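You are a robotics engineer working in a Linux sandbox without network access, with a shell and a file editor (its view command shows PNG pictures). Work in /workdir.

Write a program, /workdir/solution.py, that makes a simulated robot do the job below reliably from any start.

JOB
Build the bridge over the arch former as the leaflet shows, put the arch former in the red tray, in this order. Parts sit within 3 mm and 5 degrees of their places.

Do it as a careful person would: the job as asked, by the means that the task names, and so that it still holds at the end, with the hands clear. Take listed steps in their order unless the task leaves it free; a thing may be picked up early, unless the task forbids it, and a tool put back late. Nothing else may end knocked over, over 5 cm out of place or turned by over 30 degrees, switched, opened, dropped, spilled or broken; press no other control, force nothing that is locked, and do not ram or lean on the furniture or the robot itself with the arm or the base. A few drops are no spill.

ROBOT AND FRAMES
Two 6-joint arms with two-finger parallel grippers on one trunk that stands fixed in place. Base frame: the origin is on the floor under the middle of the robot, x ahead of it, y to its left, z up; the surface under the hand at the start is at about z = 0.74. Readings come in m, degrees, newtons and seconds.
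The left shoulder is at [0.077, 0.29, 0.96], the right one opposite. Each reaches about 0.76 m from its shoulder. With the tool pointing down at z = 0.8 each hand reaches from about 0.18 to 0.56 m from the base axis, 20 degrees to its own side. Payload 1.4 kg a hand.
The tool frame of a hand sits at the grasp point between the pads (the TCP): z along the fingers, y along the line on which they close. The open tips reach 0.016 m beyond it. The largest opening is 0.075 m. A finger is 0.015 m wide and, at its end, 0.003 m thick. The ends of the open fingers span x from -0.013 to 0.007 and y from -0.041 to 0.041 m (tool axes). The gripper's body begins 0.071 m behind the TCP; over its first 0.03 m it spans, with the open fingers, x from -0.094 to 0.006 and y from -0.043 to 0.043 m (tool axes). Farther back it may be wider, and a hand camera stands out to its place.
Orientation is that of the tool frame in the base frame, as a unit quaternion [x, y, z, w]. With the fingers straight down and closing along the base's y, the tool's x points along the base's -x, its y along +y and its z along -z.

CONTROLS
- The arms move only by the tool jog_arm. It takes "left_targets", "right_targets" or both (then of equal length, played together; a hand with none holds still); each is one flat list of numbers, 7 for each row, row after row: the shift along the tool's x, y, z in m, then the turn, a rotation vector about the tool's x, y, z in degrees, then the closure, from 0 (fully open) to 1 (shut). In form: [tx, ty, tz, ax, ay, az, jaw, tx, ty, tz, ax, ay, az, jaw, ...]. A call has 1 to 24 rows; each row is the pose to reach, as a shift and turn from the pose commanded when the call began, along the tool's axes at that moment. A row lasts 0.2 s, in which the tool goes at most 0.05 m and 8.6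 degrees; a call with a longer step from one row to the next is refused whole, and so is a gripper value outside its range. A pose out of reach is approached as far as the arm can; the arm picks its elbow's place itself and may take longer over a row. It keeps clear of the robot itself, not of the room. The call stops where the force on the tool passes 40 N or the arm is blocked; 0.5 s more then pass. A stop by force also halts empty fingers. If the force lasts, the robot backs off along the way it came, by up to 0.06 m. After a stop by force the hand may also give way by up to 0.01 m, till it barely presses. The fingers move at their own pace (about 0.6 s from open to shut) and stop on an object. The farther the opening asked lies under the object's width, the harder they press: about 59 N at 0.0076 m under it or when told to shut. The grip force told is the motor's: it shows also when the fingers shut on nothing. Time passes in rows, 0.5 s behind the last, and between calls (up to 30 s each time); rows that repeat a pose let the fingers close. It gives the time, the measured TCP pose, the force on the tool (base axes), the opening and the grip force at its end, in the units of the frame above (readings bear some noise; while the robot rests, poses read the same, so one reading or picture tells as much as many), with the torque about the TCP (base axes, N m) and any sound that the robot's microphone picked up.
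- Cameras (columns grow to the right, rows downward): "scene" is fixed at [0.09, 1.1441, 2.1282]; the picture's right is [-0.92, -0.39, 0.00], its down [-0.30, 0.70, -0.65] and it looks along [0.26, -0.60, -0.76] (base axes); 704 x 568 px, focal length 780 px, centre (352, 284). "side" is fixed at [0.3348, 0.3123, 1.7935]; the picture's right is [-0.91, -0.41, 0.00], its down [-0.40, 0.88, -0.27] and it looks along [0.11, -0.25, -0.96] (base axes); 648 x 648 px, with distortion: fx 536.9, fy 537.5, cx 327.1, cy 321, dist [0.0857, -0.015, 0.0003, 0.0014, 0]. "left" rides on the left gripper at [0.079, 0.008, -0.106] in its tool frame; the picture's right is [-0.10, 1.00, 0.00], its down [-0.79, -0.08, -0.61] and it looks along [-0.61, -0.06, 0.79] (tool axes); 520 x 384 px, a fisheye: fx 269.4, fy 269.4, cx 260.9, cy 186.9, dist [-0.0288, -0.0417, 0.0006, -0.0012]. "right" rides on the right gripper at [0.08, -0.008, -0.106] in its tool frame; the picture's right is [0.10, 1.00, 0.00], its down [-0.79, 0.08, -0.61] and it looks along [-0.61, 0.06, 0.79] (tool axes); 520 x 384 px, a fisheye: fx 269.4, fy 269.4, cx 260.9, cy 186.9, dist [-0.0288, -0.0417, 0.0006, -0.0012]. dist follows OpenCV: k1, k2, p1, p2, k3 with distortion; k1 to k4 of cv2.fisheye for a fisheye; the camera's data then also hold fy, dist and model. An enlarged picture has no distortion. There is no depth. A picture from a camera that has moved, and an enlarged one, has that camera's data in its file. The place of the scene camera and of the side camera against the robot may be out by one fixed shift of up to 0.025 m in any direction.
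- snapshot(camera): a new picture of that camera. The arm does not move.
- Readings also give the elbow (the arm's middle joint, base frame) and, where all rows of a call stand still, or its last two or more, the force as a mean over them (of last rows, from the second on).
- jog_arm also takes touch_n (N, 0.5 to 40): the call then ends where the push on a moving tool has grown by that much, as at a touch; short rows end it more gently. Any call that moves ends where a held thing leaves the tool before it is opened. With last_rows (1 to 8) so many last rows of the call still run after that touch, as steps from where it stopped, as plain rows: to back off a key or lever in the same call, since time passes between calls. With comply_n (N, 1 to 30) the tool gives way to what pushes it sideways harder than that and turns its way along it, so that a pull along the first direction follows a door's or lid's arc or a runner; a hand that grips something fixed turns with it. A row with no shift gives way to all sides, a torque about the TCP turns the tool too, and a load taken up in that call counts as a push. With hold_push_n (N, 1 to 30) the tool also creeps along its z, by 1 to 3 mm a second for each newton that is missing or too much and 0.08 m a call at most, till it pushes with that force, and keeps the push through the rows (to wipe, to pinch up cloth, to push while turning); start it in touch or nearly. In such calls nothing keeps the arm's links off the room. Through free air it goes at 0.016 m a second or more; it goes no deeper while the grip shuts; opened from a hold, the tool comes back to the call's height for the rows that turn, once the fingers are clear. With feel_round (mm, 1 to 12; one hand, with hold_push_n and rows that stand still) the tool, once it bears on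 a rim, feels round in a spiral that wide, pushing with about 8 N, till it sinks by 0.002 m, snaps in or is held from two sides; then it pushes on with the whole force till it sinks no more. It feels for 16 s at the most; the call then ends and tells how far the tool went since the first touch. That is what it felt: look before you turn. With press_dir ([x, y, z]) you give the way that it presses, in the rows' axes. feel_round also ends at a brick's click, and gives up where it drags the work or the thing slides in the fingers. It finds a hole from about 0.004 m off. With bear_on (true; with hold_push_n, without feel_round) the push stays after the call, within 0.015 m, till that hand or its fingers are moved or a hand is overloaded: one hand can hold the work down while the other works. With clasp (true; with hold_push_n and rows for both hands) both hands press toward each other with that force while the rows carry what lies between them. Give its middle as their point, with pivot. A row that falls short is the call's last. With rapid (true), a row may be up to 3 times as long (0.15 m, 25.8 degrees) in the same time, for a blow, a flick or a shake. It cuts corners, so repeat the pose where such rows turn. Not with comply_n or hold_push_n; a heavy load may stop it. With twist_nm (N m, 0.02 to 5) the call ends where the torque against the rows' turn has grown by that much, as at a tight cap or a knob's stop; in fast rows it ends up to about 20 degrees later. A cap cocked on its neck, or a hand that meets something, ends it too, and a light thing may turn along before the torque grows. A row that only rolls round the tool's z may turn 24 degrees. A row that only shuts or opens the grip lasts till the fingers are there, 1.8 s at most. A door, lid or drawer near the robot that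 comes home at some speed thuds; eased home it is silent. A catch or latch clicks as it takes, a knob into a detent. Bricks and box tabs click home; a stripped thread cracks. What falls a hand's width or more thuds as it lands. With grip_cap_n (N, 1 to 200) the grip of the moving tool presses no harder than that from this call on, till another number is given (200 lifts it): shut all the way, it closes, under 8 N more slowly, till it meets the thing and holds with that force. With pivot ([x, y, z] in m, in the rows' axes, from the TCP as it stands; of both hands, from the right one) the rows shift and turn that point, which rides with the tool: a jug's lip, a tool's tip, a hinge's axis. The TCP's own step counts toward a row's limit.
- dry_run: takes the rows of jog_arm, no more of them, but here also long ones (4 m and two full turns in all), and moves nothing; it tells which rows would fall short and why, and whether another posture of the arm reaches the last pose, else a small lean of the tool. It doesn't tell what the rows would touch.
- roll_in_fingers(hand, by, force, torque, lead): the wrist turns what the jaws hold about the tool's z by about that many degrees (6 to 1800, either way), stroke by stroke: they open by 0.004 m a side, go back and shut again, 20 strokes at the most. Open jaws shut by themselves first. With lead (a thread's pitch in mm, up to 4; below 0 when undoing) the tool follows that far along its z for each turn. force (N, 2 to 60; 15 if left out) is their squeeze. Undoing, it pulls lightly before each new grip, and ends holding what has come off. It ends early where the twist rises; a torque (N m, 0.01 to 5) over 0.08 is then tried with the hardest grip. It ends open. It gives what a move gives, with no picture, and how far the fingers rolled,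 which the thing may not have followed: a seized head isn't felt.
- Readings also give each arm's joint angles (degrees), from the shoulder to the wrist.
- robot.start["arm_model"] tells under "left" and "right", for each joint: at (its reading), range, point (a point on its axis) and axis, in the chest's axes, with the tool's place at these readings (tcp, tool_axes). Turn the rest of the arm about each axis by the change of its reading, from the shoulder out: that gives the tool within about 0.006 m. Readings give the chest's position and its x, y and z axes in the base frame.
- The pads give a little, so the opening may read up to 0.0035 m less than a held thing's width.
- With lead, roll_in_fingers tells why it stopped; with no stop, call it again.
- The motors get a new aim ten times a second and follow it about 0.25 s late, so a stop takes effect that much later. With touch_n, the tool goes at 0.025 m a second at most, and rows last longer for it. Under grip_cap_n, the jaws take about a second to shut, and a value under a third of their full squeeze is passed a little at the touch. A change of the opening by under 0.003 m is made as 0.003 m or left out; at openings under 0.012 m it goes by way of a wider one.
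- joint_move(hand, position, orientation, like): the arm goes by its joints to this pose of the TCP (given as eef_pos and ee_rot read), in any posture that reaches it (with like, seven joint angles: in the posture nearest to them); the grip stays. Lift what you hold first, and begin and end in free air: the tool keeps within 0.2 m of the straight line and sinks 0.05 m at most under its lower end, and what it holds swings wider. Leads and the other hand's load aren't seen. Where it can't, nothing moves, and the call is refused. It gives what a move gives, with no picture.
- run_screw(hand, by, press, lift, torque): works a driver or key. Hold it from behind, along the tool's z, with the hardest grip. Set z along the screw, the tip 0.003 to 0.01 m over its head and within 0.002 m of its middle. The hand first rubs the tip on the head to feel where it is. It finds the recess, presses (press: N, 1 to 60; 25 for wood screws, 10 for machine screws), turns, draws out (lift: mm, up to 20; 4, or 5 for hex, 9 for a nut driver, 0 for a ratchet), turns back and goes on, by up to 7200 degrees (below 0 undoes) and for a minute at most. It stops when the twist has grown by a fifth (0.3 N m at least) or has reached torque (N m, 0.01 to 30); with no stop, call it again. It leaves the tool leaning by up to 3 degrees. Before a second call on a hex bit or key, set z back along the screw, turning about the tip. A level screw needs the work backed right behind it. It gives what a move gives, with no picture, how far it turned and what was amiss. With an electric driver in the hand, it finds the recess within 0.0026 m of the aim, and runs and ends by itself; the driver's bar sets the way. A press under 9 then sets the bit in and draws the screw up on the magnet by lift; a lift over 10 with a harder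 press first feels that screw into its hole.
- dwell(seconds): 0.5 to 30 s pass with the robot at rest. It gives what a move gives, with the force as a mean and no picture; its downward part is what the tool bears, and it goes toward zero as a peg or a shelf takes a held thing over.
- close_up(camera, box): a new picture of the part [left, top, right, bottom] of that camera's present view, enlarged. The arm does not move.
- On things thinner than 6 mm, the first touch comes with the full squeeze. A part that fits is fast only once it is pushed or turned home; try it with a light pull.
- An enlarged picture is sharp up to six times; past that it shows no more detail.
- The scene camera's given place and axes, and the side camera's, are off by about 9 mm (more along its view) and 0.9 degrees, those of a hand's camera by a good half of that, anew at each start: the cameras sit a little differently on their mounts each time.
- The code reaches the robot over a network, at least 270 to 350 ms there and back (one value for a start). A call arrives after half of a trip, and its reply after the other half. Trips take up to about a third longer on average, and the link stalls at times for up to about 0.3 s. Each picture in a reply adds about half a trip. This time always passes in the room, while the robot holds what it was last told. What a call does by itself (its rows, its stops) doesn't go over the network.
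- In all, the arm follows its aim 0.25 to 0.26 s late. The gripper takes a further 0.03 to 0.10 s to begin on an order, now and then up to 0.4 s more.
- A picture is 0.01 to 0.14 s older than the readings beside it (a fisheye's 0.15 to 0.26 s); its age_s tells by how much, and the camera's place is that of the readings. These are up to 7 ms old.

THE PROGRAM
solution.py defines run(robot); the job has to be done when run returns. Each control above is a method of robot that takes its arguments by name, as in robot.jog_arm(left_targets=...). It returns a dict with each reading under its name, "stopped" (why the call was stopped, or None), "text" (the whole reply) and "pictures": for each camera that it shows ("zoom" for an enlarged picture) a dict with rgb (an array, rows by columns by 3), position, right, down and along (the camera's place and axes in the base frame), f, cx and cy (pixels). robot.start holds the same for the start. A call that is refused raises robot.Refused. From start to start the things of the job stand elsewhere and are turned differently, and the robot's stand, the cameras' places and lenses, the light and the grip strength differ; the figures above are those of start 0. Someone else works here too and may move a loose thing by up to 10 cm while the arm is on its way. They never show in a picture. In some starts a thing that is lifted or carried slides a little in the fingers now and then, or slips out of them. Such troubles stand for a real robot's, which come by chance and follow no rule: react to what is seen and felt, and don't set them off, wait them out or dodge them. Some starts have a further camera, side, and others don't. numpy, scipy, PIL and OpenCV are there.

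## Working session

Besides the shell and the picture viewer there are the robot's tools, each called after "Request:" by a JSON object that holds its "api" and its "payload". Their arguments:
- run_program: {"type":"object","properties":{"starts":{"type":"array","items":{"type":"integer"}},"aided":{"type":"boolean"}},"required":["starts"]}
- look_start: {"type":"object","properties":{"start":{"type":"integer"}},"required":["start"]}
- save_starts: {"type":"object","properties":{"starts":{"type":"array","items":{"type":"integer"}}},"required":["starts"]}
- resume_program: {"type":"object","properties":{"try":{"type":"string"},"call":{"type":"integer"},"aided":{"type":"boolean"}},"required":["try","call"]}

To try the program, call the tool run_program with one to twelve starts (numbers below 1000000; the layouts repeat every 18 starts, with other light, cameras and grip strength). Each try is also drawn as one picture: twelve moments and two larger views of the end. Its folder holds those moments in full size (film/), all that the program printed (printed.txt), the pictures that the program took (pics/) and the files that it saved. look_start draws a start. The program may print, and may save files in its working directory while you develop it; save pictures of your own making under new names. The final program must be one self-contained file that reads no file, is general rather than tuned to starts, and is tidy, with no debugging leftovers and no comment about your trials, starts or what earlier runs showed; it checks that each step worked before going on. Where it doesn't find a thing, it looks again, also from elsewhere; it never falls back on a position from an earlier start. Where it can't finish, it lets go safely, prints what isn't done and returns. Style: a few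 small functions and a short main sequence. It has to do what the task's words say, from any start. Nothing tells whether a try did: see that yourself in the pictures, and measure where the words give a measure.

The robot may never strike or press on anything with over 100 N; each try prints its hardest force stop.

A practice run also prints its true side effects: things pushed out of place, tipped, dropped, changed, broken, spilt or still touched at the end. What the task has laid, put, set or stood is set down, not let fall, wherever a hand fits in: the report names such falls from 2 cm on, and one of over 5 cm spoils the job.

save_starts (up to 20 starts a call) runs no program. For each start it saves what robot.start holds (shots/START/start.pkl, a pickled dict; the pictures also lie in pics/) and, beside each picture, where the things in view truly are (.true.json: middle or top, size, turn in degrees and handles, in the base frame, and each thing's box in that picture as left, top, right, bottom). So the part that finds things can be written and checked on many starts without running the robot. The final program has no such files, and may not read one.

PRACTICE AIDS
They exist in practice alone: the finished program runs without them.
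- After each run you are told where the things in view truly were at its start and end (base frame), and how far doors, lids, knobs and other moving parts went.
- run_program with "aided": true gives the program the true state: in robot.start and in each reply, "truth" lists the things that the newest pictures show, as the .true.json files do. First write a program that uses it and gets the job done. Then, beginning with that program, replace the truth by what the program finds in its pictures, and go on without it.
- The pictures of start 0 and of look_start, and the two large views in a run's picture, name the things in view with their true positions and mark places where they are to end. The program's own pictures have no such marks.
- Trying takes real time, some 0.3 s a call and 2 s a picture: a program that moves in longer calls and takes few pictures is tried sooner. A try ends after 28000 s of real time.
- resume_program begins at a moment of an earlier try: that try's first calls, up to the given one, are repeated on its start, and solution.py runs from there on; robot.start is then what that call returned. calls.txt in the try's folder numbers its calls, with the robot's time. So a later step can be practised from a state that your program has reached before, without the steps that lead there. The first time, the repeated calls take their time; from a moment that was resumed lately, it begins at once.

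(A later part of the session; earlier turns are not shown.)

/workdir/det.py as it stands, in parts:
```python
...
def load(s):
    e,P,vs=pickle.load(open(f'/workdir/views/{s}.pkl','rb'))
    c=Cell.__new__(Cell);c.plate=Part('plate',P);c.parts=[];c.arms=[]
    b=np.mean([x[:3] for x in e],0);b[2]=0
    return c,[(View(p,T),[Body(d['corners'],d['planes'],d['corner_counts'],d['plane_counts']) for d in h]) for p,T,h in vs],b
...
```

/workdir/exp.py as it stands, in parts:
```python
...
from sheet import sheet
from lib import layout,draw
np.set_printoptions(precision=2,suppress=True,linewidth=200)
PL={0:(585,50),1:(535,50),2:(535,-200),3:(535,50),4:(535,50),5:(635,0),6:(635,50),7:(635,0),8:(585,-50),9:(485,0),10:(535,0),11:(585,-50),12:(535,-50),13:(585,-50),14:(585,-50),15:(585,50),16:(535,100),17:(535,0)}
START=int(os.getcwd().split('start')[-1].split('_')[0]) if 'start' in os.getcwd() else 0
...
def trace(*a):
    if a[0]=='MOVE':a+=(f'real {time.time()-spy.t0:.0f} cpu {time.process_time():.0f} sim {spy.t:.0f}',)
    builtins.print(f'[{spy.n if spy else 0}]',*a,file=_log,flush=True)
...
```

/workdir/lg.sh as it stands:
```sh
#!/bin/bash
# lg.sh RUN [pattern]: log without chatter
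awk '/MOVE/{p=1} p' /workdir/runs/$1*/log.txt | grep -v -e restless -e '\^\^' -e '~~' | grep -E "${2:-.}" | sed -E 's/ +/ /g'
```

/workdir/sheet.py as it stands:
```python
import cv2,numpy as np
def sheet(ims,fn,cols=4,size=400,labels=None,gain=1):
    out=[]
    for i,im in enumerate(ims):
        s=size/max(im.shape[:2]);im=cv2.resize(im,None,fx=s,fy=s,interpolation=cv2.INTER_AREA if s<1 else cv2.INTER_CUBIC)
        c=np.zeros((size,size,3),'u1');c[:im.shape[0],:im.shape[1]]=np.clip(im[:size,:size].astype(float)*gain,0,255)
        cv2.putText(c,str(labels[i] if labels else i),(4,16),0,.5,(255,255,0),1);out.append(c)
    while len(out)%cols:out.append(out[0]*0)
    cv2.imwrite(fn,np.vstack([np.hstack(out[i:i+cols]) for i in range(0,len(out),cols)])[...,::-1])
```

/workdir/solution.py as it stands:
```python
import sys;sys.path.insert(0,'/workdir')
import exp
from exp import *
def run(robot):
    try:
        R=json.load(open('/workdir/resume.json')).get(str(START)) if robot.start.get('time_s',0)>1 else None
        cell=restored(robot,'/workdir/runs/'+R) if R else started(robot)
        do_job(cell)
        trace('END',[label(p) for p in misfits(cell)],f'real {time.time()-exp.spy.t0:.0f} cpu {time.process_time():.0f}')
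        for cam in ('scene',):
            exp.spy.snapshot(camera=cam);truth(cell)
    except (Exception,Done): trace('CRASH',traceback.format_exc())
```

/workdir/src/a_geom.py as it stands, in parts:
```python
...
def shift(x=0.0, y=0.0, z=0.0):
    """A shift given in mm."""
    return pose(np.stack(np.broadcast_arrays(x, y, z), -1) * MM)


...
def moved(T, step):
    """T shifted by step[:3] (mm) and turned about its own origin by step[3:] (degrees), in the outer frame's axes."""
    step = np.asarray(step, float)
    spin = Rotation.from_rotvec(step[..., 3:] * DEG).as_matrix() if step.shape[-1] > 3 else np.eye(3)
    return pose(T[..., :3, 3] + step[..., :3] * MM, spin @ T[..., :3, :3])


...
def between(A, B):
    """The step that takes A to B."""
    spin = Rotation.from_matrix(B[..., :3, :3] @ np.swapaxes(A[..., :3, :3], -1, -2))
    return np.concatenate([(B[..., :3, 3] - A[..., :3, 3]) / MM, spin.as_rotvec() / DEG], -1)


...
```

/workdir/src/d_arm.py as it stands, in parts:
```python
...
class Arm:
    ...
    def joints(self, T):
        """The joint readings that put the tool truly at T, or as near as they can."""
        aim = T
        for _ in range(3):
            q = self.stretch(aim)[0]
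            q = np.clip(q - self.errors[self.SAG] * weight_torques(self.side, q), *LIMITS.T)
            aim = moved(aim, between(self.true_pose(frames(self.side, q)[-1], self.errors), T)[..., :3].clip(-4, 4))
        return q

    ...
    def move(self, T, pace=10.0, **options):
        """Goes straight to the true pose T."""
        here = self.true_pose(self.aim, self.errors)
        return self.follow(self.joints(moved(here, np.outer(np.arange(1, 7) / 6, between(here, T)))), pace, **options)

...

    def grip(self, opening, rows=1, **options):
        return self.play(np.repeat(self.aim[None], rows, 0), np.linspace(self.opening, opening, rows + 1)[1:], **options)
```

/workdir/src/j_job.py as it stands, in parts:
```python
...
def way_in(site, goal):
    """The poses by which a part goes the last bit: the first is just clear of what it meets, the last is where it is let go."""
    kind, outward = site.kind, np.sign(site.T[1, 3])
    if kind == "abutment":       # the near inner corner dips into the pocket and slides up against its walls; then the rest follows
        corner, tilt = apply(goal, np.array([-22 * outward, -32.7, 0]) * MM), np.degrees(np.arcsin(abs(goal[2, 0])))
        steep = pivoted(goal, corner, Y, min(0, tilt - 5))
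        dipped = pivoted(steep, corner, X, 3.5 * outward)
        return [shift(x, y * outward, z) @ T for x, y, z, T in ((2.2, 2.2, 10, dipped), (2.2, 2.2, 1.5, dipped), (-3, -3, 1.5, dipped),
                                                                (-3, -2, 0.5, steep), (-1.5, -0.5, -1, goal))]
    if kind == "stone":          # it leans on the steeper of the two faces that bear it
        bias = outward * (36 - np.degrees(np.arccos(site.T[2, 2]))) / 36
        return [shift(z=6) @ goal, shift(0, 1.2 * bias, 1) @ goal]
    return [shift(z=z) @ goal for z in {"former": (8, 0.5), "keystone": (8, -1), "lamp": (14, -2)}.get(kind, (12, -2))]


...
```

```bash
cd /workdir && sed -i 's/^from lib import layout,draw$/from lib import layout,draw,KIND/' exp.py && for s in 91 96 101 107; do echo "== $s"; ./lg.sh 024_start$s | grep -v -e File -e Traceback | head -30 | cut -c1-170; done
```

```text
== 91
[64] MOVE left former w40 twist 0 from [561.48 118.65] to [539.13 24.84 756. ] last=True tilt 0 lean d18 real 224 cpu 23 sim 126
[65] LAG [ 0.92 -1.13 2.49 0.03 0.05 -0.05] 18 [19. 46. 70. 40. 93. 9.]
[66] #30 lying former 0.34 268 [-0.56 -0.05 -0.21 0.5 -0.09 0.43]
[66] TROUBLE the former is not where it was seen
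[67] LAG [ 0.05 0.53 -3.55 -0.13 -0.03 0.1 ] 11 [19. 45. 64. 47. 93. 9.]
[73] LAG [-1.09 -2.24 0.2 -0.04 0.24 -0.09] 9 [21. 21. 89. 51. 97. 22.]
[80] LAG [0.44 1.17 2.98 0.33 0.1 0.06] 16 [36. 21. 87. 72. 89. 39.]
[86] LAG [ 2.72 1.76 1.82 0.04 -0.28 0.06] 9 [ -9. 7. 105. 68. 89. -5.]
[88] #31 found 0.70 tray 0.56 273 [-2.36 -0.87 -0.33 0.02 0.13 1.08]
[88] #32 found 0.75 deck 0.66 380 [ 0.34 8.3 0.42 0.1 -0.07 -1.13]
[88] #33 found 0.85 former 0.89 54 [-0.43 0.9 -0.83 0.5 -0.81 -0.27]
[88] #34 found 0.71 abutment 0.65 135 [-0.34 1.18 -0.12 -0.05 -0.04 1.36]
[88] #35 found 0.64 abutment 0.60 139 [-0.66 -0.99 -0.2 -0.01 -0.01 0.8 ]
[88] runner-up abutment 0.33
[88] #36 found 0.74 pier 0.70 103 [ 1.09 -1.27 -0.06 -0.03 0.04 -1.61]
[88] #37 found 0.68 pier 0.61 96 [ 0.27 1.08 -0.06 -0.01 -0.01 -1.56]
[88] runner-up pier 0.41
[88] #38 found 0.79 keystone 0.87 29 [ 0.43 0.73 -0.01 -0.01 0. 1.53]
[88] runner-up keystone 0.22
[88] #39 found 0.80 stone 0.90 26 [-0.36 -0.84 -0.09 0.01 0. -0.85]
[88] #40 found 0.79 stone 0.80 35 [ 1.01 0.03 -0.06 -0.01 0. -2.35]
[88] #41 found 0.79 stone 0.84 32 [-0.21 -0.59 -0.03 0. -0.01 -0.61]
[88] #42 found 0.78 stone 0.76 33 [ 1.04 0.52 0.08 -0.02 0.01 0.28]
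[88] #43 found 0.78 stone 0.81 32 [-1.06 -0.84 -0.07 -0. 0. 1.32]
[88] #44 found 0.76 stone 0.76 31 [-0.79 -0.22 -0.1 0.01 -0.01 0.41]
[88] #45 found 0.67 lamp 0.72 88 [ 4.2 -7.39 0.63 0.14 0.1 0.03]
[88] MOVE left former w40 twist 0 from [548.7 120.74] to [539.13 24.84 756. ] last=True tilt 0 lean d12 real 312 cpu 37 sim 192
[89] LAG [-1.16 0.09 2.35 -0.08 0.07 -0.3 ] 18 [20. 43. 74. 46. 94. 10.]
[90] #46 lying former 0.91 286 [ 0.59 0.04 -0.49 -0.23 0.45 0.75]
[91] LAG [-2.04 -0.08 0.12 0.07 0.1 0. ] 10 [20. 46. 77. 40. 94. 11.]
== 96
[61] MOVE right pier w26 twist 0 from [692.42 -30.81] to [394.73 -90.78 740. ] last=False tilt 0 lean d54 real 196 cpu 22 sim 126
[62] LAG [-0.61 2.74 0.57 0.15 0.08 0.19] 22 [ 26. 72. 37. 21. 110. 14.]
[63] #30 lying pier 0.81 276 [ 2.8 2.64 0.58 -0.09 -0.2 4.25]
[64] LAG [-0.26 0.41 2.06 0.09 -0.03 -0.29] 10 [ 26. 74. 41. 13. 106. 11.]
[65] #31 lying pier 0.77 236 [ 1.21 -1.64 -0.78 -0.01 0.09 -0.14]
[68] LAG [-1.33 0.63 -2.81 -0.23 0.39 0.15] 11 [ 26. 73. 41. 15. 106. 11.]
[69] LAG [-0.08 -2.13 -0.07 -0.32 0.37 -0.03] 22 [ 37. 13. 145. -29. 106. 11.]
[70] #32 held pier 0.81 318 [ 1.71 1.2 1.82 1.34 -2.26 0.15]
[73] MOVE left former w40 twist 0 from [620.37 185.53] to [546.73 369.22 740. ] last=False tilt 0 lean d24 real 260 cpu 24 sim 173
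[76] #33 lying former 0.91 311 [ 0.44 -1.3 1.67 -0.09 -0.45 0.55]
[78] #34 lying former 0.91 303 [ 0. -1.18 -0.62 0.03 -0.04 -0.06]
[81] LAG [-0.59 0.6 -2.91 0.11 0.23 0.14] 11 [12. 64. 39. 52. 90. 2.]
[82] LAG [-2.25 -0.22 -0.04 -0.01 0.12 0.59] 13 [-10. 43. 78. 40. 75. -35.]
[83] #35 held former 0.87 311 [-0.2 0.05 0.2 -0.28 0.14 0.11]
[86] MOVE left former w22 twist 0 from [546.73 369.22] to [626.73 57.22 756. ] last=True tilt 0 lean d30 real 310 cpu 25 sim 209
[87] LAG [ 0.83 -1.43 2.23 -0.29 -0.13 -0.58] 20 [ 3. 41. 88. 36. 116. 62.]
[88] #36 lying former 0.77 366 [ 1.76 2.18 -0.02 -0.04 -0.24 -0. ]
[90] #37 lying former 0.70 372 [-0.28 1.96 0.1 0.22 -0.19 0.15]
[93] LAG [-1.71 -0.4 -3.03 0.1 0.38 -0.22] 11 [ 2. 43. 89. 32. 117. 61.]
[94] LAG [-2.19 1.55 -1.15 0.34 0.83 0.35] 18 [ 28. 61. 51. 40. 104. 27.]
[95] #38 bridge plate 0.84 401 [ 0.27 0.93 0.66 -0. 0.17 0.11]
[95] #39 held former 0.71 383 [ 0.66 -0.43 -0.2 0.3 -0.11 0.04]
[95] goal [0. 0. 0. 0. 0. 0.] 26.530949437278636
[97] #40 bridge plate 0.73 322 [ 0.57 1.11 0.41 -0.03 0.02 0.16]
[97] #41 held former 0.68 349 [-0.82 -0.07 -2.24 -0.32 2.8 0.01]
[97] hover miss [-2.61 1.5 -3.89 0.36 3.16 0.22]
[98] settle [-0.93 0.28 -3.73]
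[99] settle [ 1.87 -0.92 0.47]
[100] settle [-1.13 0.88 -2.23]
[101] lag [-0.5 -0.74 3.76 -0.02 0.27 -0.34]
== 101
[62] MOVE left former w40 twist 0 from [601.7 51.9] to [584.64 -56.44 756. ] last=True tilt 0 lean d54 real 209 cpu 22 sim 124
[65] #30 lying former 0.82 249 [ 3.06 -1.56 -0.72 -0.15 -0.32 0.33]
[67] #31 lying former 0.76 246 [ 0.43 -0.75 -0.16 -0.12 -0.23 0.2 ]
[70] LAG [-3.11 1.31 -6.36 0.54 1.06 -0.04] 11 [ 29. 40. 104. -20. 103. 8.]
[71] LAG [ 0.87 2.58 -0. 0.62 0.03 0.41] 20 [ 22. 71. 36. 44. 42. -57.]
[72] #32 bridge plate 0.70 436 [ 1.2 -0.4 -0.77 -0.13 -0.34 0.23]
[72] #33 held former 0.64 271 [-0.61 0.86 0.05 0.46 -0.37 -0.19]
[72] goal [0. 0. 0. 0. 0. 0.] 6.647654724442678
[73] LAG [ 2.46 0.9 1.89 0.29 -0.53 0.37] 11 [ 22. 73. 40. 38. 42. -56.]
[74] #34 bridge plate 0.79 348 [-0.36 -0.68 -0.47 -0.09 0.01 0.12]
[74] #35 held former 0.68 261 [ 0.08 0.24 -0.19 0.2 -0. 0.09]
[74] hover miss [ 3.95 1.49 1.49 0.52 -0.53 0.4 ]
[75] settle [ 0.86 -0.92 1.1 ]
[76] settle [-0.34 0.18 -0.9 ]
[77] lag [ 0.44 -2. 5. -0.79 -0.55 -0.21]
[78] #36 bridge plate 0.75 373 [-1.99 -3.08 -1.27 0.06 0.1 -0.19]
[78] #37 held former 0.70 254 [ 0.03 0.14 -0.02 0.04 0.01 0.03]
[78] end miss [ 2.83 -0.1 6.27 -0.89 -0.52 0.06] 8.0
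[80] #38 bridge plate 0.75 398 [-0.91 -1.44 1. -0.08 -0.11 -0.12]
[80] #39 held former 0.71 248 [ 0.02 0.08 -0. 0.02 -0. 0.05]
[80] hover miss [-0.78 -0.05 -2.76 -0.08 0.19 -0.02]
[81] settle [0.01 0.19 0.55]
[82] lag [-1.05 -0.28 0.16 0.01 0.16 -0.02]
[83] #40 bridge plate 0.73 425 [-0.47 -1.07 0.34 -0.09 -0.08 -0.08]
[83] #41 held former 0.69 248 [-0.22 -0.36 0.49 -0.39 0.68 -0.03]
[83] end miss [-0.99 -0.58 0.65 -0.37 0.89 -0.11] 2.5
[84] settle [ 0.21 -0.48 0. ]
[86] LAG [ 1.38 -1.49 2.12 -0.65 -0.79 0.04] 14 [ 22. 71. 36. 44. 41. -56.]
[87] #42 bridge plate 0.74 320 [ 0.22 1.07 -0.29 -0.01 -0.11 -0.02]
[87] #43 built former 0.76 347 [ 0.38 -1.71 0.29 -0.2 0.06 -0.2 ]
== 107
[64] MOVE right former w40 twist 0 from [540.02 62.8 ] to [541.23 19.59 756. ] last=True tilt 0 lean d30 real 223 cpu 22 sim 125
[66] #30 lying former 0.72 315 [ 2.37 5.4 -1.3 0.63 0.13 1.15]
[68] #31 lying former 0.78 332 [-0.06 0.37 -0.74 1.13 -0.17 0.12]
[71] LAG [-0.77 -0.88 -3.54 -0.28 0.25 -0.03] 11 [ 34. 62. 44. 47. 74. -25.]
[74] #32 bridge plate 0.79 210 [ 0.07 0.53 -0.18 0.09 -0.2 0.01]
[74] #33 held former 0.74 301 [-0.46 -1.17 0.65 0.57 -0.21 -0.18]
[74] goal [0. 0. 0. 0. 0. 0.] 7.377719593439636
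[75] LAG [ 0.06 -0.1 2.08 0.22 -0.32 -0.03] 11 [ 27. 66. 40. 59. 63. -58.]
[77] #34 bridge plate 0.82 243 [-1.2 1.34 -0.1 -0.03 -0.17 0.18]
[77] #35 held former 0.75 282 [ 0.02 -0.18 0.13 0. -0.02 0.01]
[77] hover miss [ 1.77 -0.44 2.3 0.21 -0.3 -0.18]
[78] settle [ 0.15 0.32 -0.54]
[79] lag [ 0.22 1.32 5.07 0.3 -0.11 0.36]
[81] #36 bridge plate 0.82 251 [-1.11 1.15 -0.92 -0.05 -0.06 0.2 ]
[81] #37 held former 0.75 278 [-0.07 -0.04 -0.02 -0.03 0.03 0.07]
[81] end miss [ 1.23 1.74 6.03 0.27 -0.13 0.32] 6.9
[83] #38 bridge plate 0.82 257 [-0.17 0.47 0.96 0.03 -0.14 0.14]
[83] #39 held former 0.74 280 [-0.02 -0.02 0. -0.01 0.01 0.01]
[83] hover miss [ 0.55 2.39 -1.36 0.2 -0.01 0.41]
[84] settle [0.06 1.17 0.41]
[85] settle [-0.34 -0.63 -1.49]
[86] settle [0.36 0.17 1.01]
[87] lag [-0.06 -0.74 0.21 0.09 0.23 -0.03]
[88] #40 bridge plate 0.78 259 [ 0.54 -0.78 0.46 0.05 -0.08 -0.03]
[88] #41 held former 0.75 275 [ 0.06 0.11 -0.06 0.03 -0.06 -0.02]
[88] end miss [-0.25 1.02 0.45 -0.02 -0.03 0.06] 1.0
[89] settle [-0.43 -0.06 -0. ]
[92] #42 bridge plate 0.75 309 [-0.11 0.65 -0.1 0.11 -0.13 -0.21]
[92] #43 built former 0.75 315 [ 0.04 0.11 0.74 0.19 -0.07 0.54]
[92] SITS form0 [ 0.01 0.01 0.74 0.19 -0.07 0.54] 0.75 315 True
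```

```bash
cd /workdir && cat lagfit.py; ls runs | tail -22
```

```text
import sys;sys.path.insert(0,'/workdir')
from exp import *
def calls(run):
  cmd={};out={'left':[],'right':[]};last={}
  for i,(n,k,r) in enumerate(records('/workdir/runs/'+run)):
    for h,side in(('left',1),('right',-1)):
        if h+'_eef_pos' not in r:continue
        read=pose(r[h+'_eef_pos'],Rotation.from_quat(r[h+'_ee_rot']).as_matrix())
        if h not in cmd:cmd[h]=read
        if n=='jog_arm' and h+'_targets' in k:
            rows=np.reshape(k[h+'_targets'],(-1,7))
            P=cmd[h]@pose(rows[:,:3],Rotation.from_rotvec(rows[:,3:6]*DEG).as_matrix())
            q=joint_angles(side,np.concatenate([cmd[h][None],P]))[0];cmd[h]=P[-1]
            out[h].append(dict(i=i,q=q,read=joint_angles(side,read)[0],before=last[h],w=r[h+'_grip_width'],F=np.array(r[h+'_force']),shut=rows[-1,6]>.99))
            if r['stopped']:cmd[h]=read
        last[h]=joint_angles(side,read)[0]
  return out
if __name__=='__main__':
 for run in sys.argv[1:]:
  for h,C in calls(run).items():
    C=[c for c in C if not c['shut'] and len(c['q'])<24 and len(c['q'])>3]
    print(run,h,len(C))
    for j in range(6):
        e=np.array([c['q'][-1,j]-c['read'][j] for c in C]);d=np.array([c['q'][-1,j]-c['before'][j] for c in C]);v=np.array([c['q'][-1,j]-c['q'][-3,j] for c in C])
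        o=[]
        for lo,hi in((-999,-5),(-5,-1.2),(-1.2,-.4),(-.4,0),(0,.4),(.4,1.2),(1.2,5),(5,999)):
            m=(d>lo)&(d<=hi)&((v*d>0)|(abs(d)<1));o.append(f'{np.median(e[m]):5.2f}±{1.48*np.median(abs(e[m]-np.median(e[m]))):.2f}({m.sum():2d})' if m.any() else ' '*14)
        print(j,*o)
021_start82
021_start83
021_start84
021_start85
021_start86
021_start87
021_start88
021_start89
022_start107
022_start91
023_start91
024_start101
024_start107
024_start90
024_start91
024_start92
024_start95
024_start96
024_start97
024_start98
024_start99
replay
```

```bash
cd /workdir && export OMP_NUM_THREADS=1 OPENBLAS_NUM_THREADS=1 && python3 lagfit.py 022_start91 022_start107 2>&1 | cut -c1-150
```

```text
022_start91 left 151
0 -0.03±0.15(25)  0.06±0.13( 2) -0.03±0.14( 9) -0.02±0.08(40)  0.00±0.08(47)  0.09±0.07(10)  0.02±0.00( 1)  0.04±0.12(14)
1 -0.05±0.30(16) -0.22±0.21(22) -0.33±0.16( 7) -0.17±0.25( 8)  0.04±0.10(16)  0.01±0.06( 8)  0.11±0.13(41)  0.15±0.30(28)
2  0.20±0.61(39) -0.31±0.23( 6) -0.06±0.27( 4) -0.13±0.45( 5)  0.33±0.56(10)  0.13±0.32(20)  0.19±0.34(29)  0.19±0.38(30)
3 -0.23±0.31(46) -0.14±0.36(27) -0.25±0.51(14) -0.32±0.09( 9)  0.05±0.43( 3)  0.42±0.00( 1)  0.69±0.10( 3) -0.07±0.36(45)
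4 -0.13±0.07( 9) -0.06±0.03( 4) -0.12±0.08(11) -0.06±0.13(34)  0.11±0.11(44)  0.23±0.16(18)  0.22±0.20(12)  0.20±0.16(15)
5 -0.13±0.19(24)                -0.15±0.17(16) -0.06±0.13(40)  0.04±0.12(38)  0.21±0.10( 9)  0.08±0.19( 2)  0.08±0.19(19)
022_start91 right 66
0 -0.03±0.15(21)  0.02±0.14( 5) -0.03±0.03( 2) -0.00±0.09( 8)  0.04±0.08(11) -0.02±0.14( 4)  0.04±0.05( 2) -0.02±0.25(11)
1  0.15±0.61(15) -0.08±0.29( 5) -0.33±0.00( 1)  0.07±0.17( 3)  0.07±0.00( 1)  0.36±0.25( 4)  0.07±0.20(11)  0.14±0.39(24)
2 -0.07±0.66(18) -0.40±0.85( 7)  0.06±0.00( 1) -0.17±0.11( 2) -0.19±0.00( 1) -0.05±0.33(11) -0.15±0.11( 5) -0.30±0.44(19)
3 -0.11±0.30(27) -0.13±0.12( 8)  0.42±0.00( 1)  0.09±0.27( 2)                 0.15±0.00( 1) -0.23±0.41( 3)  0.14±0.25(22)
4 -0.20±0.10( 8) -0.18±0.00( 2) -0.08±0.33( 2) -0.10±0.06(14) -0.02±0.17(15)  0.14±0.14( 4)  0.01±0.12( 6)  0.09±0.21(12)
5 -0.20±0.19(17) -0.03±0.27( 4) -0.14±0.00( 1) -0.04±0.13( 8)  0.09±0.19( 9)  0.09±0.10( 5)  0.18±0.67( 2)  0.10±0.37(16)
022_start107 left 67
0 -0.09±0.09(17) -0.10±0.00( 2)  0.01±0.16( 2) -0.03±0.06(12)  0.03±0.05(17)  0.08±0.05( 3)  0.30±0.00( 1)  0.03±0.06(11)
1 -0.20±0.26(12)  0.01±0.26(10) -0.43±0.13( 3) -0.07±0.13( 4) -0.18±0.24( 4) -0.12±0.07( 4)  0.23±0.11(11) -0.03±0.22(15)
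2  0.12±0.48(12) -0.17±0.12( 8)  0.17±0.50( 4)  0.26±0.20( 2)  0.12±0.25( 2) -0.22±0.19( 9)  0.18±0.36( 7)  0.08±0.26(16)
3 -0.16±0.31(22) -0.25±0.16(13) -0.08±0.17( 3)  0.25±0.67( 2)                -0.34±0.40( 4)  0.16±0.00( 1)  0.12±0.36(21)
4 -0.35±0.18( 8) -0.26±0.00( 1) -0.07±0.09( 2) -0.10±0.08(15)  0.01±0.14(14)  0.11±0.02( 7)  0.02±0.09( 7)  0.34±0.09(10)
5 -0.22±0.19(12) -0.17±0.06( 6)  0.03±0.01( 3) -0.18±0.10(17)  0.05±0.16(10)  0.03±0.01( 2)                 0.06±0.10(12)
022_start107 right 60
0  0.05±0.12(20)  0.01±0.00( 2)                 0.01±0.04(10)  0.08±0.06(16)                                0.05±0.11(11)
1 -0.02±0.18(13) -0.21±0.29( 6) -0.03±0.18( 4) -0.02±0.18( 5)  0.02±0.07( 5)  0.47±0.21( 3)  0.06±0.18(10)  0.20±0.32(13)
2 -0.15±0.44(16)  0.13±0.09( 5) -0.25±0.00( 1)  0.08±0.30( 2) -0.03±0.36( 3)  0.26±0.37( 9)  0.14±0.17( 4)  0.04±0.47(17)
3 -0.19±0.39(18) -0.19±0.40(12)  0.01±0.19( 4) -0.10±0.11( 2) -0.18±0.00( 1)  0.69±0.62( 2) -0.10±0.00( 1)  0.12±0.16(20)
4 -0.19±0.07(10) -0.16±0.00( 1) -0.12±0.13( 5) -0.09±0.08( 9)  0.10±0.15(17) -0.01±0.03( 2)  0.20±0.06( 7)  0.22±0.08( 8)
5 -0.11±0.21(15) -0.14±0.01( 3) -0.27±0.15( 2) -0.12±0.15( 8)  0.07±0.10(13)  0.05±0.01( 3)                 0.20±0.15(14)
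```

```bash
cd /workdir && python3 - <<'E'
import re
p='src/d_arm.py';s=open(p).read()
a=s.index("        for _ in range(3):\n            self.move(T, pace=2.5");b=s.index("    def grip(")
s=s[:a]+'''        lag = np.zeros(3)
        for _ in range(3):
            self.aim = moved(self.aim, 0.6 * lag.clip(-2.5, 2.5))
            self.move(T, pace=2.5, touching=True)
            lag = between(self.aim, self.read)[:3] * axes
            trace("  settle", lag)
            if np.linalg.norm(lag * [1, 1, 0.4]) < 0.7:
                break

'''+s[b:]
open(p,'w').write(s)
p='src/j_job.py';s=open(p).read()
s=s.replace('''    return [shift(z=z) @ goal for z in {"former": (8, 0.5), "keystone": (8, -1), "lamp": (14, -2)}.get(kind, (12, -2))]''','''    if kind == "former":         # it must not come down on the stop strip
        return [shift(-1.5, 0, 8) @ goal, shift(-1, 0, 0) @ goal]
    return [shift(z=z) @ goal for z in {"keystone": (8, -1), "lamp": (14, -2)}.get(kind, (12, -2))]''')
open(p,'w').write(s)
E
grep -n "PL=" exp.py | cut -c1-80; python3 - <<'E'
import sys;sys.path.insert(0,'/workdir')
import pickle,numpy as np
for L in range(18):
    e,P,_=pickle.load(open(f'/workdir/cells/{L}.pkl','rb'));b=np.mean([x[:3] for x in e],0)
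    print(L,(P[:2,3]*1000-b[:2]).round(),end='; ')
E
export OMP_NUM_THREADS=1 OPENBLAS_NUM_THREADS=1; timeout 500 python3 mock.py 1 2>&1 | tail -3 | cut -c1-200; cat solution.py | head -3
```

```text
7:PL={0:(585,50),1:(535,50),2:(535,-200),3:(535,50),4:(535,50),5:(635,0),6:(635,
0 [582.  51.]; 1 [531.  50.]; 2 [ 529. -202.]; 3 [530.  50.]; 4 [531.  50.]; 5 [631.  -0.]; 6 [630.  50.]; 7 [631.  51.]; 8 [580. -50.]; 9 [478.  -0.]; 10 [531.   0.]; 11 [580. -51.]; 12 [529.   1.]; 13 [582. -50.]; 14 [581. -51.]; 15 [582.  51.]; 16 [534. 100.]; 17 [531.   1.]; [278]   goal [ 0.   0.   0.   0.   0.  67.5] 5.333957650365548
[293] MOVE right former w22 twist 0 from [539.13  24.84] to [ 551.2  -300.    743.52] last=True tilt 0 lean d36 real 24 cpu 24 sim 439
calls 319 pics 100 rows 2442 cpu 26.551875263 True
import sys;sys.path.insert(0,'/workdir')
import exp
from exp import *
```

```bash
cd /workdir && sed -i 's/7:(635,0),8/7:(635,50),8/; s/12:(535,-50)/12:(535,0)/' exp.py && grep -o "PL=.*" exp.py | head -1 | cut -c1-250
```

```text
PL={0:(585,50),1:(535,50),2:(535,-200),3:(535,50),4:(535,50),5:(635,0),6:(635,50),7:(635,50),8:(585,-50),9:(485,0),10:(535,0),11:(585,-50),12:(535,0),13:(585,-50),14:(585,-50),15:(585,50),16:(535,100),17:(535,0)}
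```

Request:
{"api": "run_program", "payload": {"starts": [108,109,110,111,113,114,115,116,117,119], "aided": true}}

```text
start 108: the program ran to its end; ended at 1359 s after 540 calls; force stops 0; side effects: none; picture: runs/025_start108/film.png
truly, at the start (base frame, m): abutment block middle [0.388, -0.18, 0.764], turned 25.0 degrees; abutment block middle [0.43, -0.383, 0.764], turned -35.0 degrees; arch stone middle [0.386, 0.244, 0.753], turned -57.0 degrees; arch stone middle [0.429, 0.312, 0.753], turned -131.0 degrees; arch stone middle [0.332, 0.369, 0.753], turned -120.0 degrees; arch stone middle [0.371, 0.506, 0.753], turned -178.0 degrees; arch stone middle [0.618, 0.242, 0.753], turned 16.0 degrees; arch stone middle [0.525, 0.444, 0.753], turned 131.0 degrees; keystone middle [0.531, 0.32, 0.753], turned -64.0 degrees; bridge pier middle [0.597, -0.127, 0.772], turned 142.0 degrees; bridge pier middle [0.437, -0.256, 0.772], turned -99.0 degrees; road deck middle [0.377, 0.026, 0.749], turned 96.0 degrees; model lamp post middle [0.518, -0.144, 0.77], turned -129.0 degrees; arch former middle [0.525, 0.012, 0.786], turned 170.0 degrees; red tray top [0.59, -0.285, 0.744], turned -90.0 degrees; red tray middle [0.59, -0.285, 0.752], turned -90.0 degrees
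truly, at the end (base frame, m): abutment block middle [0.58, 0.149, 0.774], turned 90.0 degrees; abutment block middle [0.58, -0.05, 0.774], turned -90.0 degrees; arch stone middle [0.58, 0.025, 0.826], turned 89.0 degrees; arch stone middle [0.58, 0.12, 0.795], turned -90.0 degrees; arch stone middle [0.58, -0.002, 0.812], turned 91.0 degrees; arch stone middle [0.58, 0.1, 0.814], turned -90.0 degrees; arch stone middle [0.618, 0.242, 0.753], turned 16.0 degrees; arch stone middle [0.58, -0.025, 0.797], turned -89.0 degrees; keystone middle [0.531, 0.32, 0.753], turned -64.0 degrees; bridge pier middle [0.597, -0.127, 0.772], turned 142.0 degrees; bridge pier middle [0.437, -0.256, 0.772], turned -99.0 degrees; road deck middle [0.377, 0.026, 0.749], turned 96.0 degrees; model lamp post middle [0.518, -0.144, 0.77], turned -129.0 degrees; arch former middle [0.545, 0.051, 0.786], turned -90.0 degrees; red tray top [0.59, -0.285, 0.744], turned -90.0 degrees

start 109: the program ran to its end; ended at 1122 s after 497 calls; force stops 0; side effects: none; picture: runs/025_start109/film.png
truly, at the start (base frame, m): abutment block middle [0.347, -0.221, 0.764], turned -14.0 degrees; abutment block middle [0.307, -0.306, 0.764], turned 24.0 degrees; arch stone middle [0.387, -0.024, 0.753], turned -62.0 degrees; arch stone middle [0.388, 0.077, 0.753], turned 10.0 degrees; arch stone middle [0.334, 0.392, 0.753], turned -173.0 degrees; arch stone middle [0.379, 0.325, 0.753], turned 21.0 degrees; arch stone middle [0.608, 0.218, 0.753], turned 175.0 degrees; arch stone middle [0.341, 0.238, 0.753], turned -147.0 degrees; keystone middle [0.536, 0.415, 0.753], turned 86.0 degrees; bridge pier middle [0.396, -0.142, 0.772], turned 23.0 degrees; bridge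 pier middle [0.46, -0.125, 0.772], turned 9.0 degrees; road deck middle [0.316, 0.033, 0.749], turned -91.0 degrees; model lamp post middle [0.417, -0.263, 0.77], turned 70.0 degrees; arch former middle [0.533, 0.114, 0.786], turned -10.0 degrees; red tray top [0.54, -0.285, 0.744], turned -90.0 degrees; red tray middle [0.54, -0.285, 0.752], turned -90.0 degrees
truly, at the end (base frame, m): abutment block middle [0.53, -0.05, 0.774], turned -90.0 degrees; abutment block middle [0.53, 0.15, 0.774], turned 90.0 degrees; arch stone middle [0.524, -0.021, 0.795], turned 91.0 degrees; arch stone middle [0.347, -0.09, 0.753], turned 65.0 degrees; arch stone middle [0.623, 0.083, 0.753], turned -26.0 degrees; arch stone middle [0.382, 0.194, 0.753], turned 0.0 degrees; arch stone middle [0.496, 0.061, 0.77], turned 36.0 degrees; arch stone middle [0.714, 0.144, 0.753], turned 168.0 degrees; keystone middle [0.541, -0.272, 0.818], turned 2.0 degrees; bridge pier middle [0.531, 0.168, 0.822], turned 90.0 degrees; bridge pier middle [0.53, -0.067, 0.822], turned -90.0 degrees; road deck middle [0.531, 0.051, 0.854], turned 90.0 degrees; model lamp post middle [0.531, 0.051, 0.884], turned 107.0 degrees; arch former middle [0.542, -0.304, 0.774], turned 0.0 degrees; red tray top [0.54, -0.285, 0.744], turned -90.0 degrees; leaflet middle [0.817, 0.044, 0.873], turned -102.0 degrees

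start 110: the program ran to its end; ended at 1321 s after 560 calls; force stops 0; side effects: none; picture: runs/025_start110/film.png
truly, at the start (base frame, m): abutment block middle [0.3, -0.305, 0.764], turned 152.0 degrees; abutment block middle [0.355, -0.404, 0.764], turned 169.0 degrees; arch stone middle [0.279, 0.135, 0.753], turned 176.0 degrees; arch stone middle [0.629, -0.141, 0.753], turned 4.0 degrees; arch stone middle [0.319, 0.048, 0.753], turned -82.0 degrees; arch stone middle [0.329, 0.216, 0.753], turned 72.0 degrees; arch stone middle [0.608, 0.065, 0.753], turned 80.0 degrees; arch stone middle [0.41, 0.072, 0.753], turned 2.0 degrees; keystone middle [0.485, 0.08, 0.753], turned 4.0 degrees; bridge pier middle [0.276, -0.523, 0.772], turned 144.0 degrees; bridge pier middle [0.373, -0.556, 0.772], turned 94.0 degrees; road deck middle [0.376, -0.218, 0.749], turned -76.0 degrees; model lamp post middle [0.302, -0.637, 0.77], turned -170.0 degrees; arch former middle [0.428, -0.116, 0.786], turned -113.0 degrees; red tray top [0.54, -0.535, 0.744], turned -90.0 degrees; red tray middle [0.54, -0.535, 0.752], turned -90.0 degrees
truly, at the end (base frame, m): abutment block middle [0.53, -0.1, 0.774], turned 90.0 degrees; abutment block middle [0.53, -0.299, 0.774], turned -90.0 degrees; arch stone middle [0.533, -0.129, 0.795], turned 90.0 degrees; arch stone middle [0.554, -0.212, 0.784], turned 81.0 degrees; arch stone middle [0.535, -0.159, 0.77], turned 166.0 degrees; arch stone middle [0.643, -0.14, 0.753], turned 100.0 degrees; arch stone middle [0.517, -0.196, 0.783], turned -134.0 degrees; arch stone middle [0.527, -0.244, 0.772], turned -110.0 degrees; keystone middle [0.374, -0.186, 0.754], turned -121.0 degrees; bridge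 pier middle [0.53, -0.083, 0.822], turned 90.0 degrees; bridge pier middle [0.529, -0.317, 0.822], turned 90.0 degrees; road deck middle [0.547, -0.367, 0.765], turned -160.0 degrees; model lamp post middle [0.595, -0.344, 0.75], turned -19.0 degrees; arch former middle [0.375, -0.484, 0.777], turned -88.0 degrees; red tray top [0.54, -0.535, 0.744], turned -90.0 degrees; leaflet middle [0.77, -0.221, 0.873], turned -88.0 degrees

start 111: the program ran to its end; ended at 1195 s after 522 calls; force stops 0; side effects: none; picture: runs/025_start111/film.png
truly, at the start (base frame, m): abutment block middle [0.355, -0.222, 0.764], turned -150.0 degrees; abutment block middle [0.326, -0.321, 0.764], turned 137.0 degrees; arch stone middle [0.319, 0.341, 0.753], turned 178.0 degrees; arch stone middle [0.395, 0.394, 0.753], turned -20.0 degrees; arch stone middle [0.327, 0.41, 0.753], turned -176.0 degrees; arch stone middle [0.414, 0.47, 0.753], turned -153.0 degrees; arch stone middle [0.35, 0.226, 0.753], turned -120.0 degrees; arch stone middle [0.449, 0.331, 0.753], turned 1.0 degrees; keystone middle [0.581, 0.351, 0.753], turned -142.0 degrees; bridge pier middle [0.435, -0.426, 0.772], turned -141.0 degrees; bridge pier middle [0.604, -0.038, 0.772], turned 50.0 degrees; road deck middle [0.367, 0.024, 0.749], turned 101.0 degrees; model lamp post middle [0.48, -0.111, 0.77], turned 53.0 degrees; arch former middle [0.579, 0.176, 0.786], turned -163.0 degrees; red tray top [0.54, -0.285, 0.744], turned -90.0 degrees; red tray middle [0.54, -0.285, 0.752], turned -90.0 degrees
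truly, at the end (base frame, m): abutment block middle [0.53, 0.15, 0.774], turned 90.0 degrees; abutment block middle [0.53, -0.05, 0.774], turned -90.0 degrees; arch stone middle [0.493, 0.038, 0.769], turned -82.0 degrees; arch stone middle [0.38, 0.049, 0.754], turned 90.0 degrees; arch stone middle [0.396, -0.087, 0.753], turned -115.0 degrees; arch stone middle [0.536, 0.1, 0.781], turned -100.0 degrees; arch stone middle [0.511, 0.012, 0.77], turned 103.0 degrees; arch stone middle [0.531, -0.008, 0.788], turned 92.0 degrees; keystone middle [0.501, 0.071, 0.769], turned 96.0 degrees; bridge pier middle [0.529, -0.068, 0.822], turned -90.0 degrees; bridge pier middle [0.529, 0.167, 0.822], turned 90.0 degrees; road deck middle [0.528, 0.049, 0.854], turned -90.0 degrees; model lamp post middle [0.528, 0.049, 0.884], turned -52.0 degrees; arch former middle [0.526, -0.286, 0.774], turned -90.0 degrees; red tray top [0.54, -0.285, 0.744], turned -90.0 degrees; leaflet middle [0.819, 0.126, 0.873], turned -79.0 degrees

start 113: the program ran to its end; ended at 2003 s after 836 calls; force stops 0; side effects: none; picture: runs/025_start113/film.png
truly, at the start (base frame, m): abutment block middle [0.422, -0.468, 0.764], turned 63.0 degrees; abutment block middle [0.471, -0.243, 0.764], turned 75.0 degrees; arch stone middle [0.533, 0.367, 0.753], turned -164.0 degrees; arch stone middle [0.4, 0.419, 0.753], turned -8.0 degrees; arch stone middle [0.616, 0.326, 0.753], turned 81.0 degrees; arch stone middle [0.472, 0.179, 0.753], turned 16.0 degrees; arch stone middle [0.462, 0.016, 0.753], turned -3.0 degrees; arch stone middle [0.492, 0.253, 0.753], turned -128.0 degrees; keystone middle [0.632, 0.261, 0.753], turned 64.0 degrees; bridge pier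 middle [0.494, -0.165, 0.772], turned -155.0 degrees; bridge pier middle [0.452, -0.382, 0.772], turned -173.0 degrees; road deck middle [0.394, -0.009, 0.749], turned -86.0 degrees; model lamp post middle [0.456, -0.089, 0.77], turned 35.0 degrees; arch former middle [0.675, -0.164, 0.784], turned -168.0 degrees; red tray top [0.64, -0.335, 0.744], turned -90.0 degrees; red tray middle [0.64, -0.335, 0.752], turned -90.0 degrees
truly, at the end (base frame, m): abutment block middle [0.63, 0.1, 0.774], turned 90.0 degrees; abutment block middle [0.63, -0.1, 0.774], turned -90.0 degrees; arch stone middle [0.63, -0.027, 0.825], turned -88.0 degrees; arch stone middle [0.629, -0.051, 0.813], turned -89.0 degrees; arch stone middle [0.628, 0.027, 0.825], turned 92.0 degrees; arch stone middle [0.63, 0.071, 0.795], turned 91.0 degrees; arch stone middle [0.628, -0.07, 0.795], turned -89.0 degrees; arch stone middle [0.629, 0.051, 0.813], turned 91.0 degrees; keystone middle [0.628, 0.0, 0.83], turned 92.0 degrees; bridge pier middle [0.621, 0.176, 0.761], turned 90.0 degrees; bridge pier middle [0.63, -0.117, 0.822], turned -89.0 degrees; road deck middle [0.394, -0.009, 0.749], turned -86.0 degrees; model lamp post middle [0.456, -0.089, 0.77], turned 35.0 degrees; arch former middle [0.595, -0.002, 0.786], turned -86.0 degrees; red tray top [0.64, -0.335, 0.744], turned -90.0 degrees; leaflet middle [0.896, -0.015, 0.873], turned -81.0 degrees

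start 114: the program ran to its end; ended at 1260 s after 563 calls; force stops 0; side effects: none; picture: runs/025_start114/film.png
truly, at the start (base frame, m): abutment block middle [0.37, -0.19, 0.764], turned 85.0 degrees; abutment block middle [0.471, -0.2, 0.764], turned 140.0 degrees; arch stone middle [0.421, 0.291, 0.753], turned 106.0 degrees; arch stone middle [0.521, 0.45, 0.753], turned 93.0 degrees; arch stone middle [0.39, 0.219, 0.753], turned -32.0 degrees; arch stone middle [0.445, 0.526, 0.753], turned 87.0 degrees; arch stone middle [0.446, 0.382, 0.753], turned 6.0 degrees; arch stone middle [0.641, 0.311, 0.753], turned -11.0 degrees; keystone middle [0.572, 0.279, 0.753], turned -105.0 degrees; bridge pier middle [0.485, -0.097, 0.772], turned 22.0 degrees; bridge pier middle [0.699, -0.036, 0.772], turned 95.0 degrees; road deck middle [0.472, 0.09, 0.749], turned -85.0 degrees; model lamp post middle [0.43, -0.345, 0.77], turned 14.0 degrees; arch former middle [0.616, 0.145, 0.786], turned -13.0 degrees; red tray top [0.64, -0.285, 0.744], turned -90.0 degrees; red tray middle [0.64, -0.285, 0.752], turned -90.0 degrees
truly, at the end (base frame, m): abutment block middle [0.63, 0.15, 0.774], turned 90.0 degrees; abutment block middle [0.63, -0.05, 0.774], turned -90.0 degrees; arch stone middle [0.621, 0.091, 0.769], turned -99.0 degrees; arch stone middle [0.635, -0.162, 0.753], turned -87.0 degrees; arch stone middle [0.663, -0.318, 0.812], turned -81.0 degrees; arch stone middle [0.579, 0.149, 0.778], turned 17.0 degrees; arch stone middle [0.629, -0.021, 0.795], turned 90.0 degrees; arch stone middle [0.658, -0.256, 0.812], turned -96.0 degrees; keystone middle [0.66, -0.286, 0.818], turned 91.0 degrees; bridge pier middle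 [0.631, -0.068, 0.822], turned -90.0 degrees; bridge pier middle [0.631, 0.167, 0.822], turned 90.0 degrees; road deck middle [0.631, 0.049, 0.854], turned -90.0 degrees; model lamp post middle [0.631, 0.048, 0.884], turned 75.0 degrees; arch former middle [0.627, -0.287, 0.774], turned -90.0 degrees; red tray top [0.64, -0.285, 0.744], turned -90.0 degrees; leaflet middle [0.893, 0.16, 0.873], turned -80.0 degrees

start 115: the program ran to its end; ended at 1589 s after 570 calls; force stops 0; side effects: bridge stone3 on the floor; picture: runs/025_start115/film.png
truly, at the start (base frame, m): abutment block middle [0.419, -0.24, 0.764], turned -28.0 degrees; abutment block middle [0.442, -0.428, 0.764], turned -101.0 degrees; arch stone middle [0.472, 0.078, 0.753], turned -134.0 degrees; arch stone middle [0.56, 0.332, 0.753], turned 8.0 degrees; arch stone middle [0.476, 0.281, 0.753], turned -178.0 degrees; arch stone middle [0.398, 0.254, 0.753], turned -20.0 degrees; arch stone middle [0.395, 0.506, 0.753], turned 45.0 degrees; arch stone middle [0.501, 0.5, 0.753], turned -61.0 degrees; keystone middle [0.486, 0.354, 0.753], turned 121.0 degrees; bridge pier middle [0.476, -0.057, 0.772], turned 58.0 degrees; bridge pier middle [0.366, -0.32, 0.772], turned -164.0 degrees; road deck middle [0.396, 0.059, 0.749], turned -88.0 degrees; model lamp post middle [0.357, -0.132, 0.77], turned 30.0 degrees; arch former middle [0.689, -0.116, 0.784], turned 88.0 degrees; red tray top [0.599, -0.341, 0.744], turned 10.0 degrees; red tray middle [0.599, -0.341, 0.752], turned 10.0 degrees
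truly, at the end (base frame, m): abutment block middle [0.63, 0.149, 0.774], turned 90.0 degrees; abutment block middle [0.63, -0.05, 0.774], turned -90.0 degrees; arch stone middle [0.628, -0.019, 0.794], turned 90.0 degrees; arch stone middle [0.56, 0.332, 0.753], turned 8.0 degrees; arch stone middle [0.476, 0.281, 0.753], turned -178.0 degrees; arch stone middle [0.519, 0.666, 0.014], turned -96.0 degrees; arch stone middle [0.63, 0.119, 0.794], turned 90.0 degrees; arch stone middle [0.501, 0.5, 0.753], turned -61.0 degrees; keystone middle [0.486, 0.354, 0.753], turned 121.0 degrees; bridge pier middle [0.411, -0.122, 0.772], turned 90.0 degrees; bridge pier middle [0.366, -0.32, 0.772], turned -164.0 degrees; road deck middle [0.442, -0.306, 0.749], turned -105.0 degrees; model lamp post middle [0.357, -0.132, 0.77], turned 30.0 degrees; arch former middle [0.594, 0.05, 0.786], turned -90.0 degrees; red tray top [0.599, -0.341, 0.744], turned 10.0 degrees; red tray middle [0.599, -0.341, 0.752], turned 10.0 degrees

start 116: the program ran to its end; ended at 1228 s after 522 calls; force stops 0; side effects: none; picture: runs/025_start116/film.png
truly, at the start (base frame, m): abutment block middle [0.444, -0.207, 0.764], turned 97.0 degrees; abutment block middle [0.366, -0.333, 0.764], turned 21.0 degrees; arch stone middle [0.478, 0.22, 0.753], turned -176.0 degrees; arch stone middle [0.419, 0.465, 0.753], turned 176.0 degrees; arch stone middle [0.366, 0.269, 0.753], turned -92.0 degrees; arch stone middle [0.543, 0.372, 0.753], turned -40.0 degrees; arch stone middle [0.364, 0.195, 0.753], turned 178.0 degrees; arch stone middle [0.578, 0.18, 0.753], turned 129.0 degrees; keystone middle [0.675, 0.043, 0.753], turned 36.0 degrees; bridge pier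 middle [0.45, -0.389, 0.772], turned -79.0 degrees; bridge pier middle [0.364, -0.466, 0.772], turned -116.0 degrees; road deck middle [0.375, -0.059, 0.749], turned -89.0 degrees; model lamp post middle [0.364, -0.231, 0.77], turned -93.0 degrees; arch former middle [0.564, -0.153, 0.786], turned -152.0 degrees; red tray top [0.59, -0.385, 0.744], turned -90.0 degrees; red tray middle [0.59, -0.385, 0.752], turned -90.0 degrees
truly, at the end (base frame, m): abutment block middle [0.58, -0.15, 0.774], turned -90.0 degrees; abutment block middle [0.58, 0.05, 0.774], turned 90.0 degrees; arch stone middle [0.442, 0.124, 0.762], turned 69.0 degrees; arch stone middle [0.445, -0.082, 0.754], turned 15.0 degrees; arch stone middle [0.57, -0.082, 0.769], turned 103.0 degrees; arch stone middle [0.684, -0.553, 0.754], turned -97.0 degrees; arch stone middle [0.579, 0.021, 0.795], turned -90.0 degrees; arch stone middle [0.617, -0.356, 0.812], turned 77.0 degrees; keystone middle [0.614, -0.388, 0.818], turned 90.0 degrees; bridge pier middle [0.58, 0.067, 0.822], turned -91.0 degrees; bridge pier middle [0.58, -0.167, 0.822], turned -90.0 degrees; road deck middle [0.58, -0.049, 0.854], turned -90.0 degrees; model lamp post middle [0.58, -0.049, 0.884], turned 95.0 degrees; arch former middle [0.581, -0.388, 0.774], turned -90.0 degrees; red tray top [0.59, -0.385, 0.744], turned -90.0 degrees; leaflet middle [0.87, -0.048, 0.873], turned -105.0 degrees

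start 117: the program ran to its end; ended at 1550 s after 629 calls; force stops 0; side effects: none; picture: runs/025_start117/film.png
truly, at the start (base frame, m): abutment block middle [0.303, -0.242, 0.764], turned -97.0 degrees; abutment block middle [0.233, -0.34, 0.764], turned 91.0 degrees; arch stone middle [0.336, 0.262, 0.753], turned 43.0 degrees; arch stone middle [0.242, 0.194, 0.753], turned 124.0 degrees; arch stone middle [0.367, 0.349, 0.753], turned -161.0 degrees; arch stone middle [0.309, 0.143, 0.753], turned -103.0 degrees; arch stone middle [0.533, 0.435, 0.753], turned -112.0 degrees; arch stone middle [0.434, 0.467, 0.753], turned 76.0 degrees; keystone middle [0.525, 0.272, 0.753], turned 0.0 degrees; bridge pier middle [0.32, -0.446, 0.772], turned 53.0 degrees; bridge pier middle [0.364, -0.321, 0.772], turned -45.0 degrees; road deck middle [0.291, -0.043, 0.749], turned -66.0 degrees; model lamp post middle [0.331, -0.375, 0.77], turned -164.0 degrees; arch former middle [0.53, 0.099, 0.786], turned 41.0 degrees; red tray top [0.49, -0.335, 0.744], turned -90.0 degrees; red tray middle [0.49, -0.335, 0.752], turned -90.0 degrees
truly, at the end (base frame, m): abutment block middle [0.48, -0.1, 0.774], turned -90.0 degrees; abutment block middle [0.48, 0.1, 0.774], turned 90.0 degrees; arch stone middle [0.48, 0.028, 0.826], turned -90.0 degrees; arch stone middle [0.479, 0.051, 0.813], turned 90.0 degrees; arch stone middle [0.48, -0.053, 0.814], turned 90.0 degrees; arch stone middle [0.48, -0.072, 0.796], turned 90.0 degrees; arch stone middle [0.479, 0.071, 0.795], turned -90.0 degrees; arch stone middle [0.48, -0.028, 0.826], turned -90.0 degrees; keystone middle [0.48, -0.002, 0.831], turned -90.0 degrees; bridge pier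 middle [0.48, -0.118, 0.822], turned 90.0 degrees; bridge pier middle [0.48, 0.117, 0.822], turned -89.0 degrees; road deck middle [0.48, -0.001, 0.855], turned -90.0 degrees; model lamp post middle [0.331, -0.375, 0.77], turned -164.0 degrees; arch former middle [0.447, 0.0, 0.786], turned -90.0 degrees; red tray top [0.49, -0.335, 0.744], turned -90.0 degrees; red tray middle [0.49, -0.335, 0.752], turned -90.0 degrees

start 119: the program ran to its end; ended at 1397 s after 599 calls; force stops 0; side effects: none; picture: runs/025_start119/film.png
truly, at the start (base frame, m): abutment block middle [0.373, -0.353, 0.764], turned 7.0 degrees; abutment block middle [0.447, -0.255, 0.764], turned 81.0 degrees; arch stone middle [0.492, 0.264, 0.753], turned 73.0 degrees; arch stone middle [0.454, 0.091, 0.753], turned 166.0 degrees; arch stone middle [0.686, 0.212, 0.753], turned 18.0 degrees; arch stone middle [0.396, 0.342, 0.753], turned 172.0 degrees; arch stone middle [0.551, 0.394, 0.753], turned 90.0 degrees; arch stone middle [0.532, 0.198, 0.753], turned -46.0 degrees; keystone middle [0.44, -0.095, 0.753], turned -37.0 degrees; bridge pier middle [0.321, -0.155, 0.772], turned -175.0 degrees; bridge pier middle [0.348, -0.276, 0.772], turned -17.0 degrees; road deck middle [0.375, -0.05, 0.749], turned -90.0 degrees; model lamp post middle [0.346, -0.453, 0.77], turned -32.0 degrees; arch former middle [0.589, 0.024, 0.786], turned -15.0 degrees; red tray top [0.59, -0.385, 0.744], turned -90.0 degrees; red tray middle [0.59, -0.385, 0.752], turned -90.0 degrees
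truly, at the end (base frame, m): abutment block middle [0.58, -0.149, 0.774], turned -90.0 degrees; abutment block middle [0.58, 0.05, 0.774], turned 90.0 degrees; arch stone middle [0.364, -0.651, 0.753], turned 87.0 degrees; arch stone middle [0.572, -0.053, 0.77], turned 86.0 degrees; arch stone middle [0.634, -0.317, 0.758], turned -120.0 degrees; arch stone middle [0.411, -0.018, 0.754], turned 142.0 degrees; arch stone middle [0.581, 0.021, 0.795], turned -90.0 degrees; arch stone middle [0.39, -0.165, 0.753], turned -41.0 degrees; keystone middle [0.603, -0.392, 0.818], turned 60.0 degrees; bridge pier middle [0.581, 0.068, 0.822], turned -90.0 degrees; bridge pier middle [0.58, -0.167, 0.822], turned -90.0 degrees; road deck middle [0.58, -0.048, 0.854], turned -90.0 degrees; model lamp post middle [0.58, -0.048, 0.884], turned -165.0 degrees; arch former middle [0.575, -0.376, 0.774], turned -120.0 degrees; red tray top [0.59, -0.385, 0.744], turned -90.0 degrees; leaflet middle [0.86, 0.009, 0.873], turned -85.0 degrees
```

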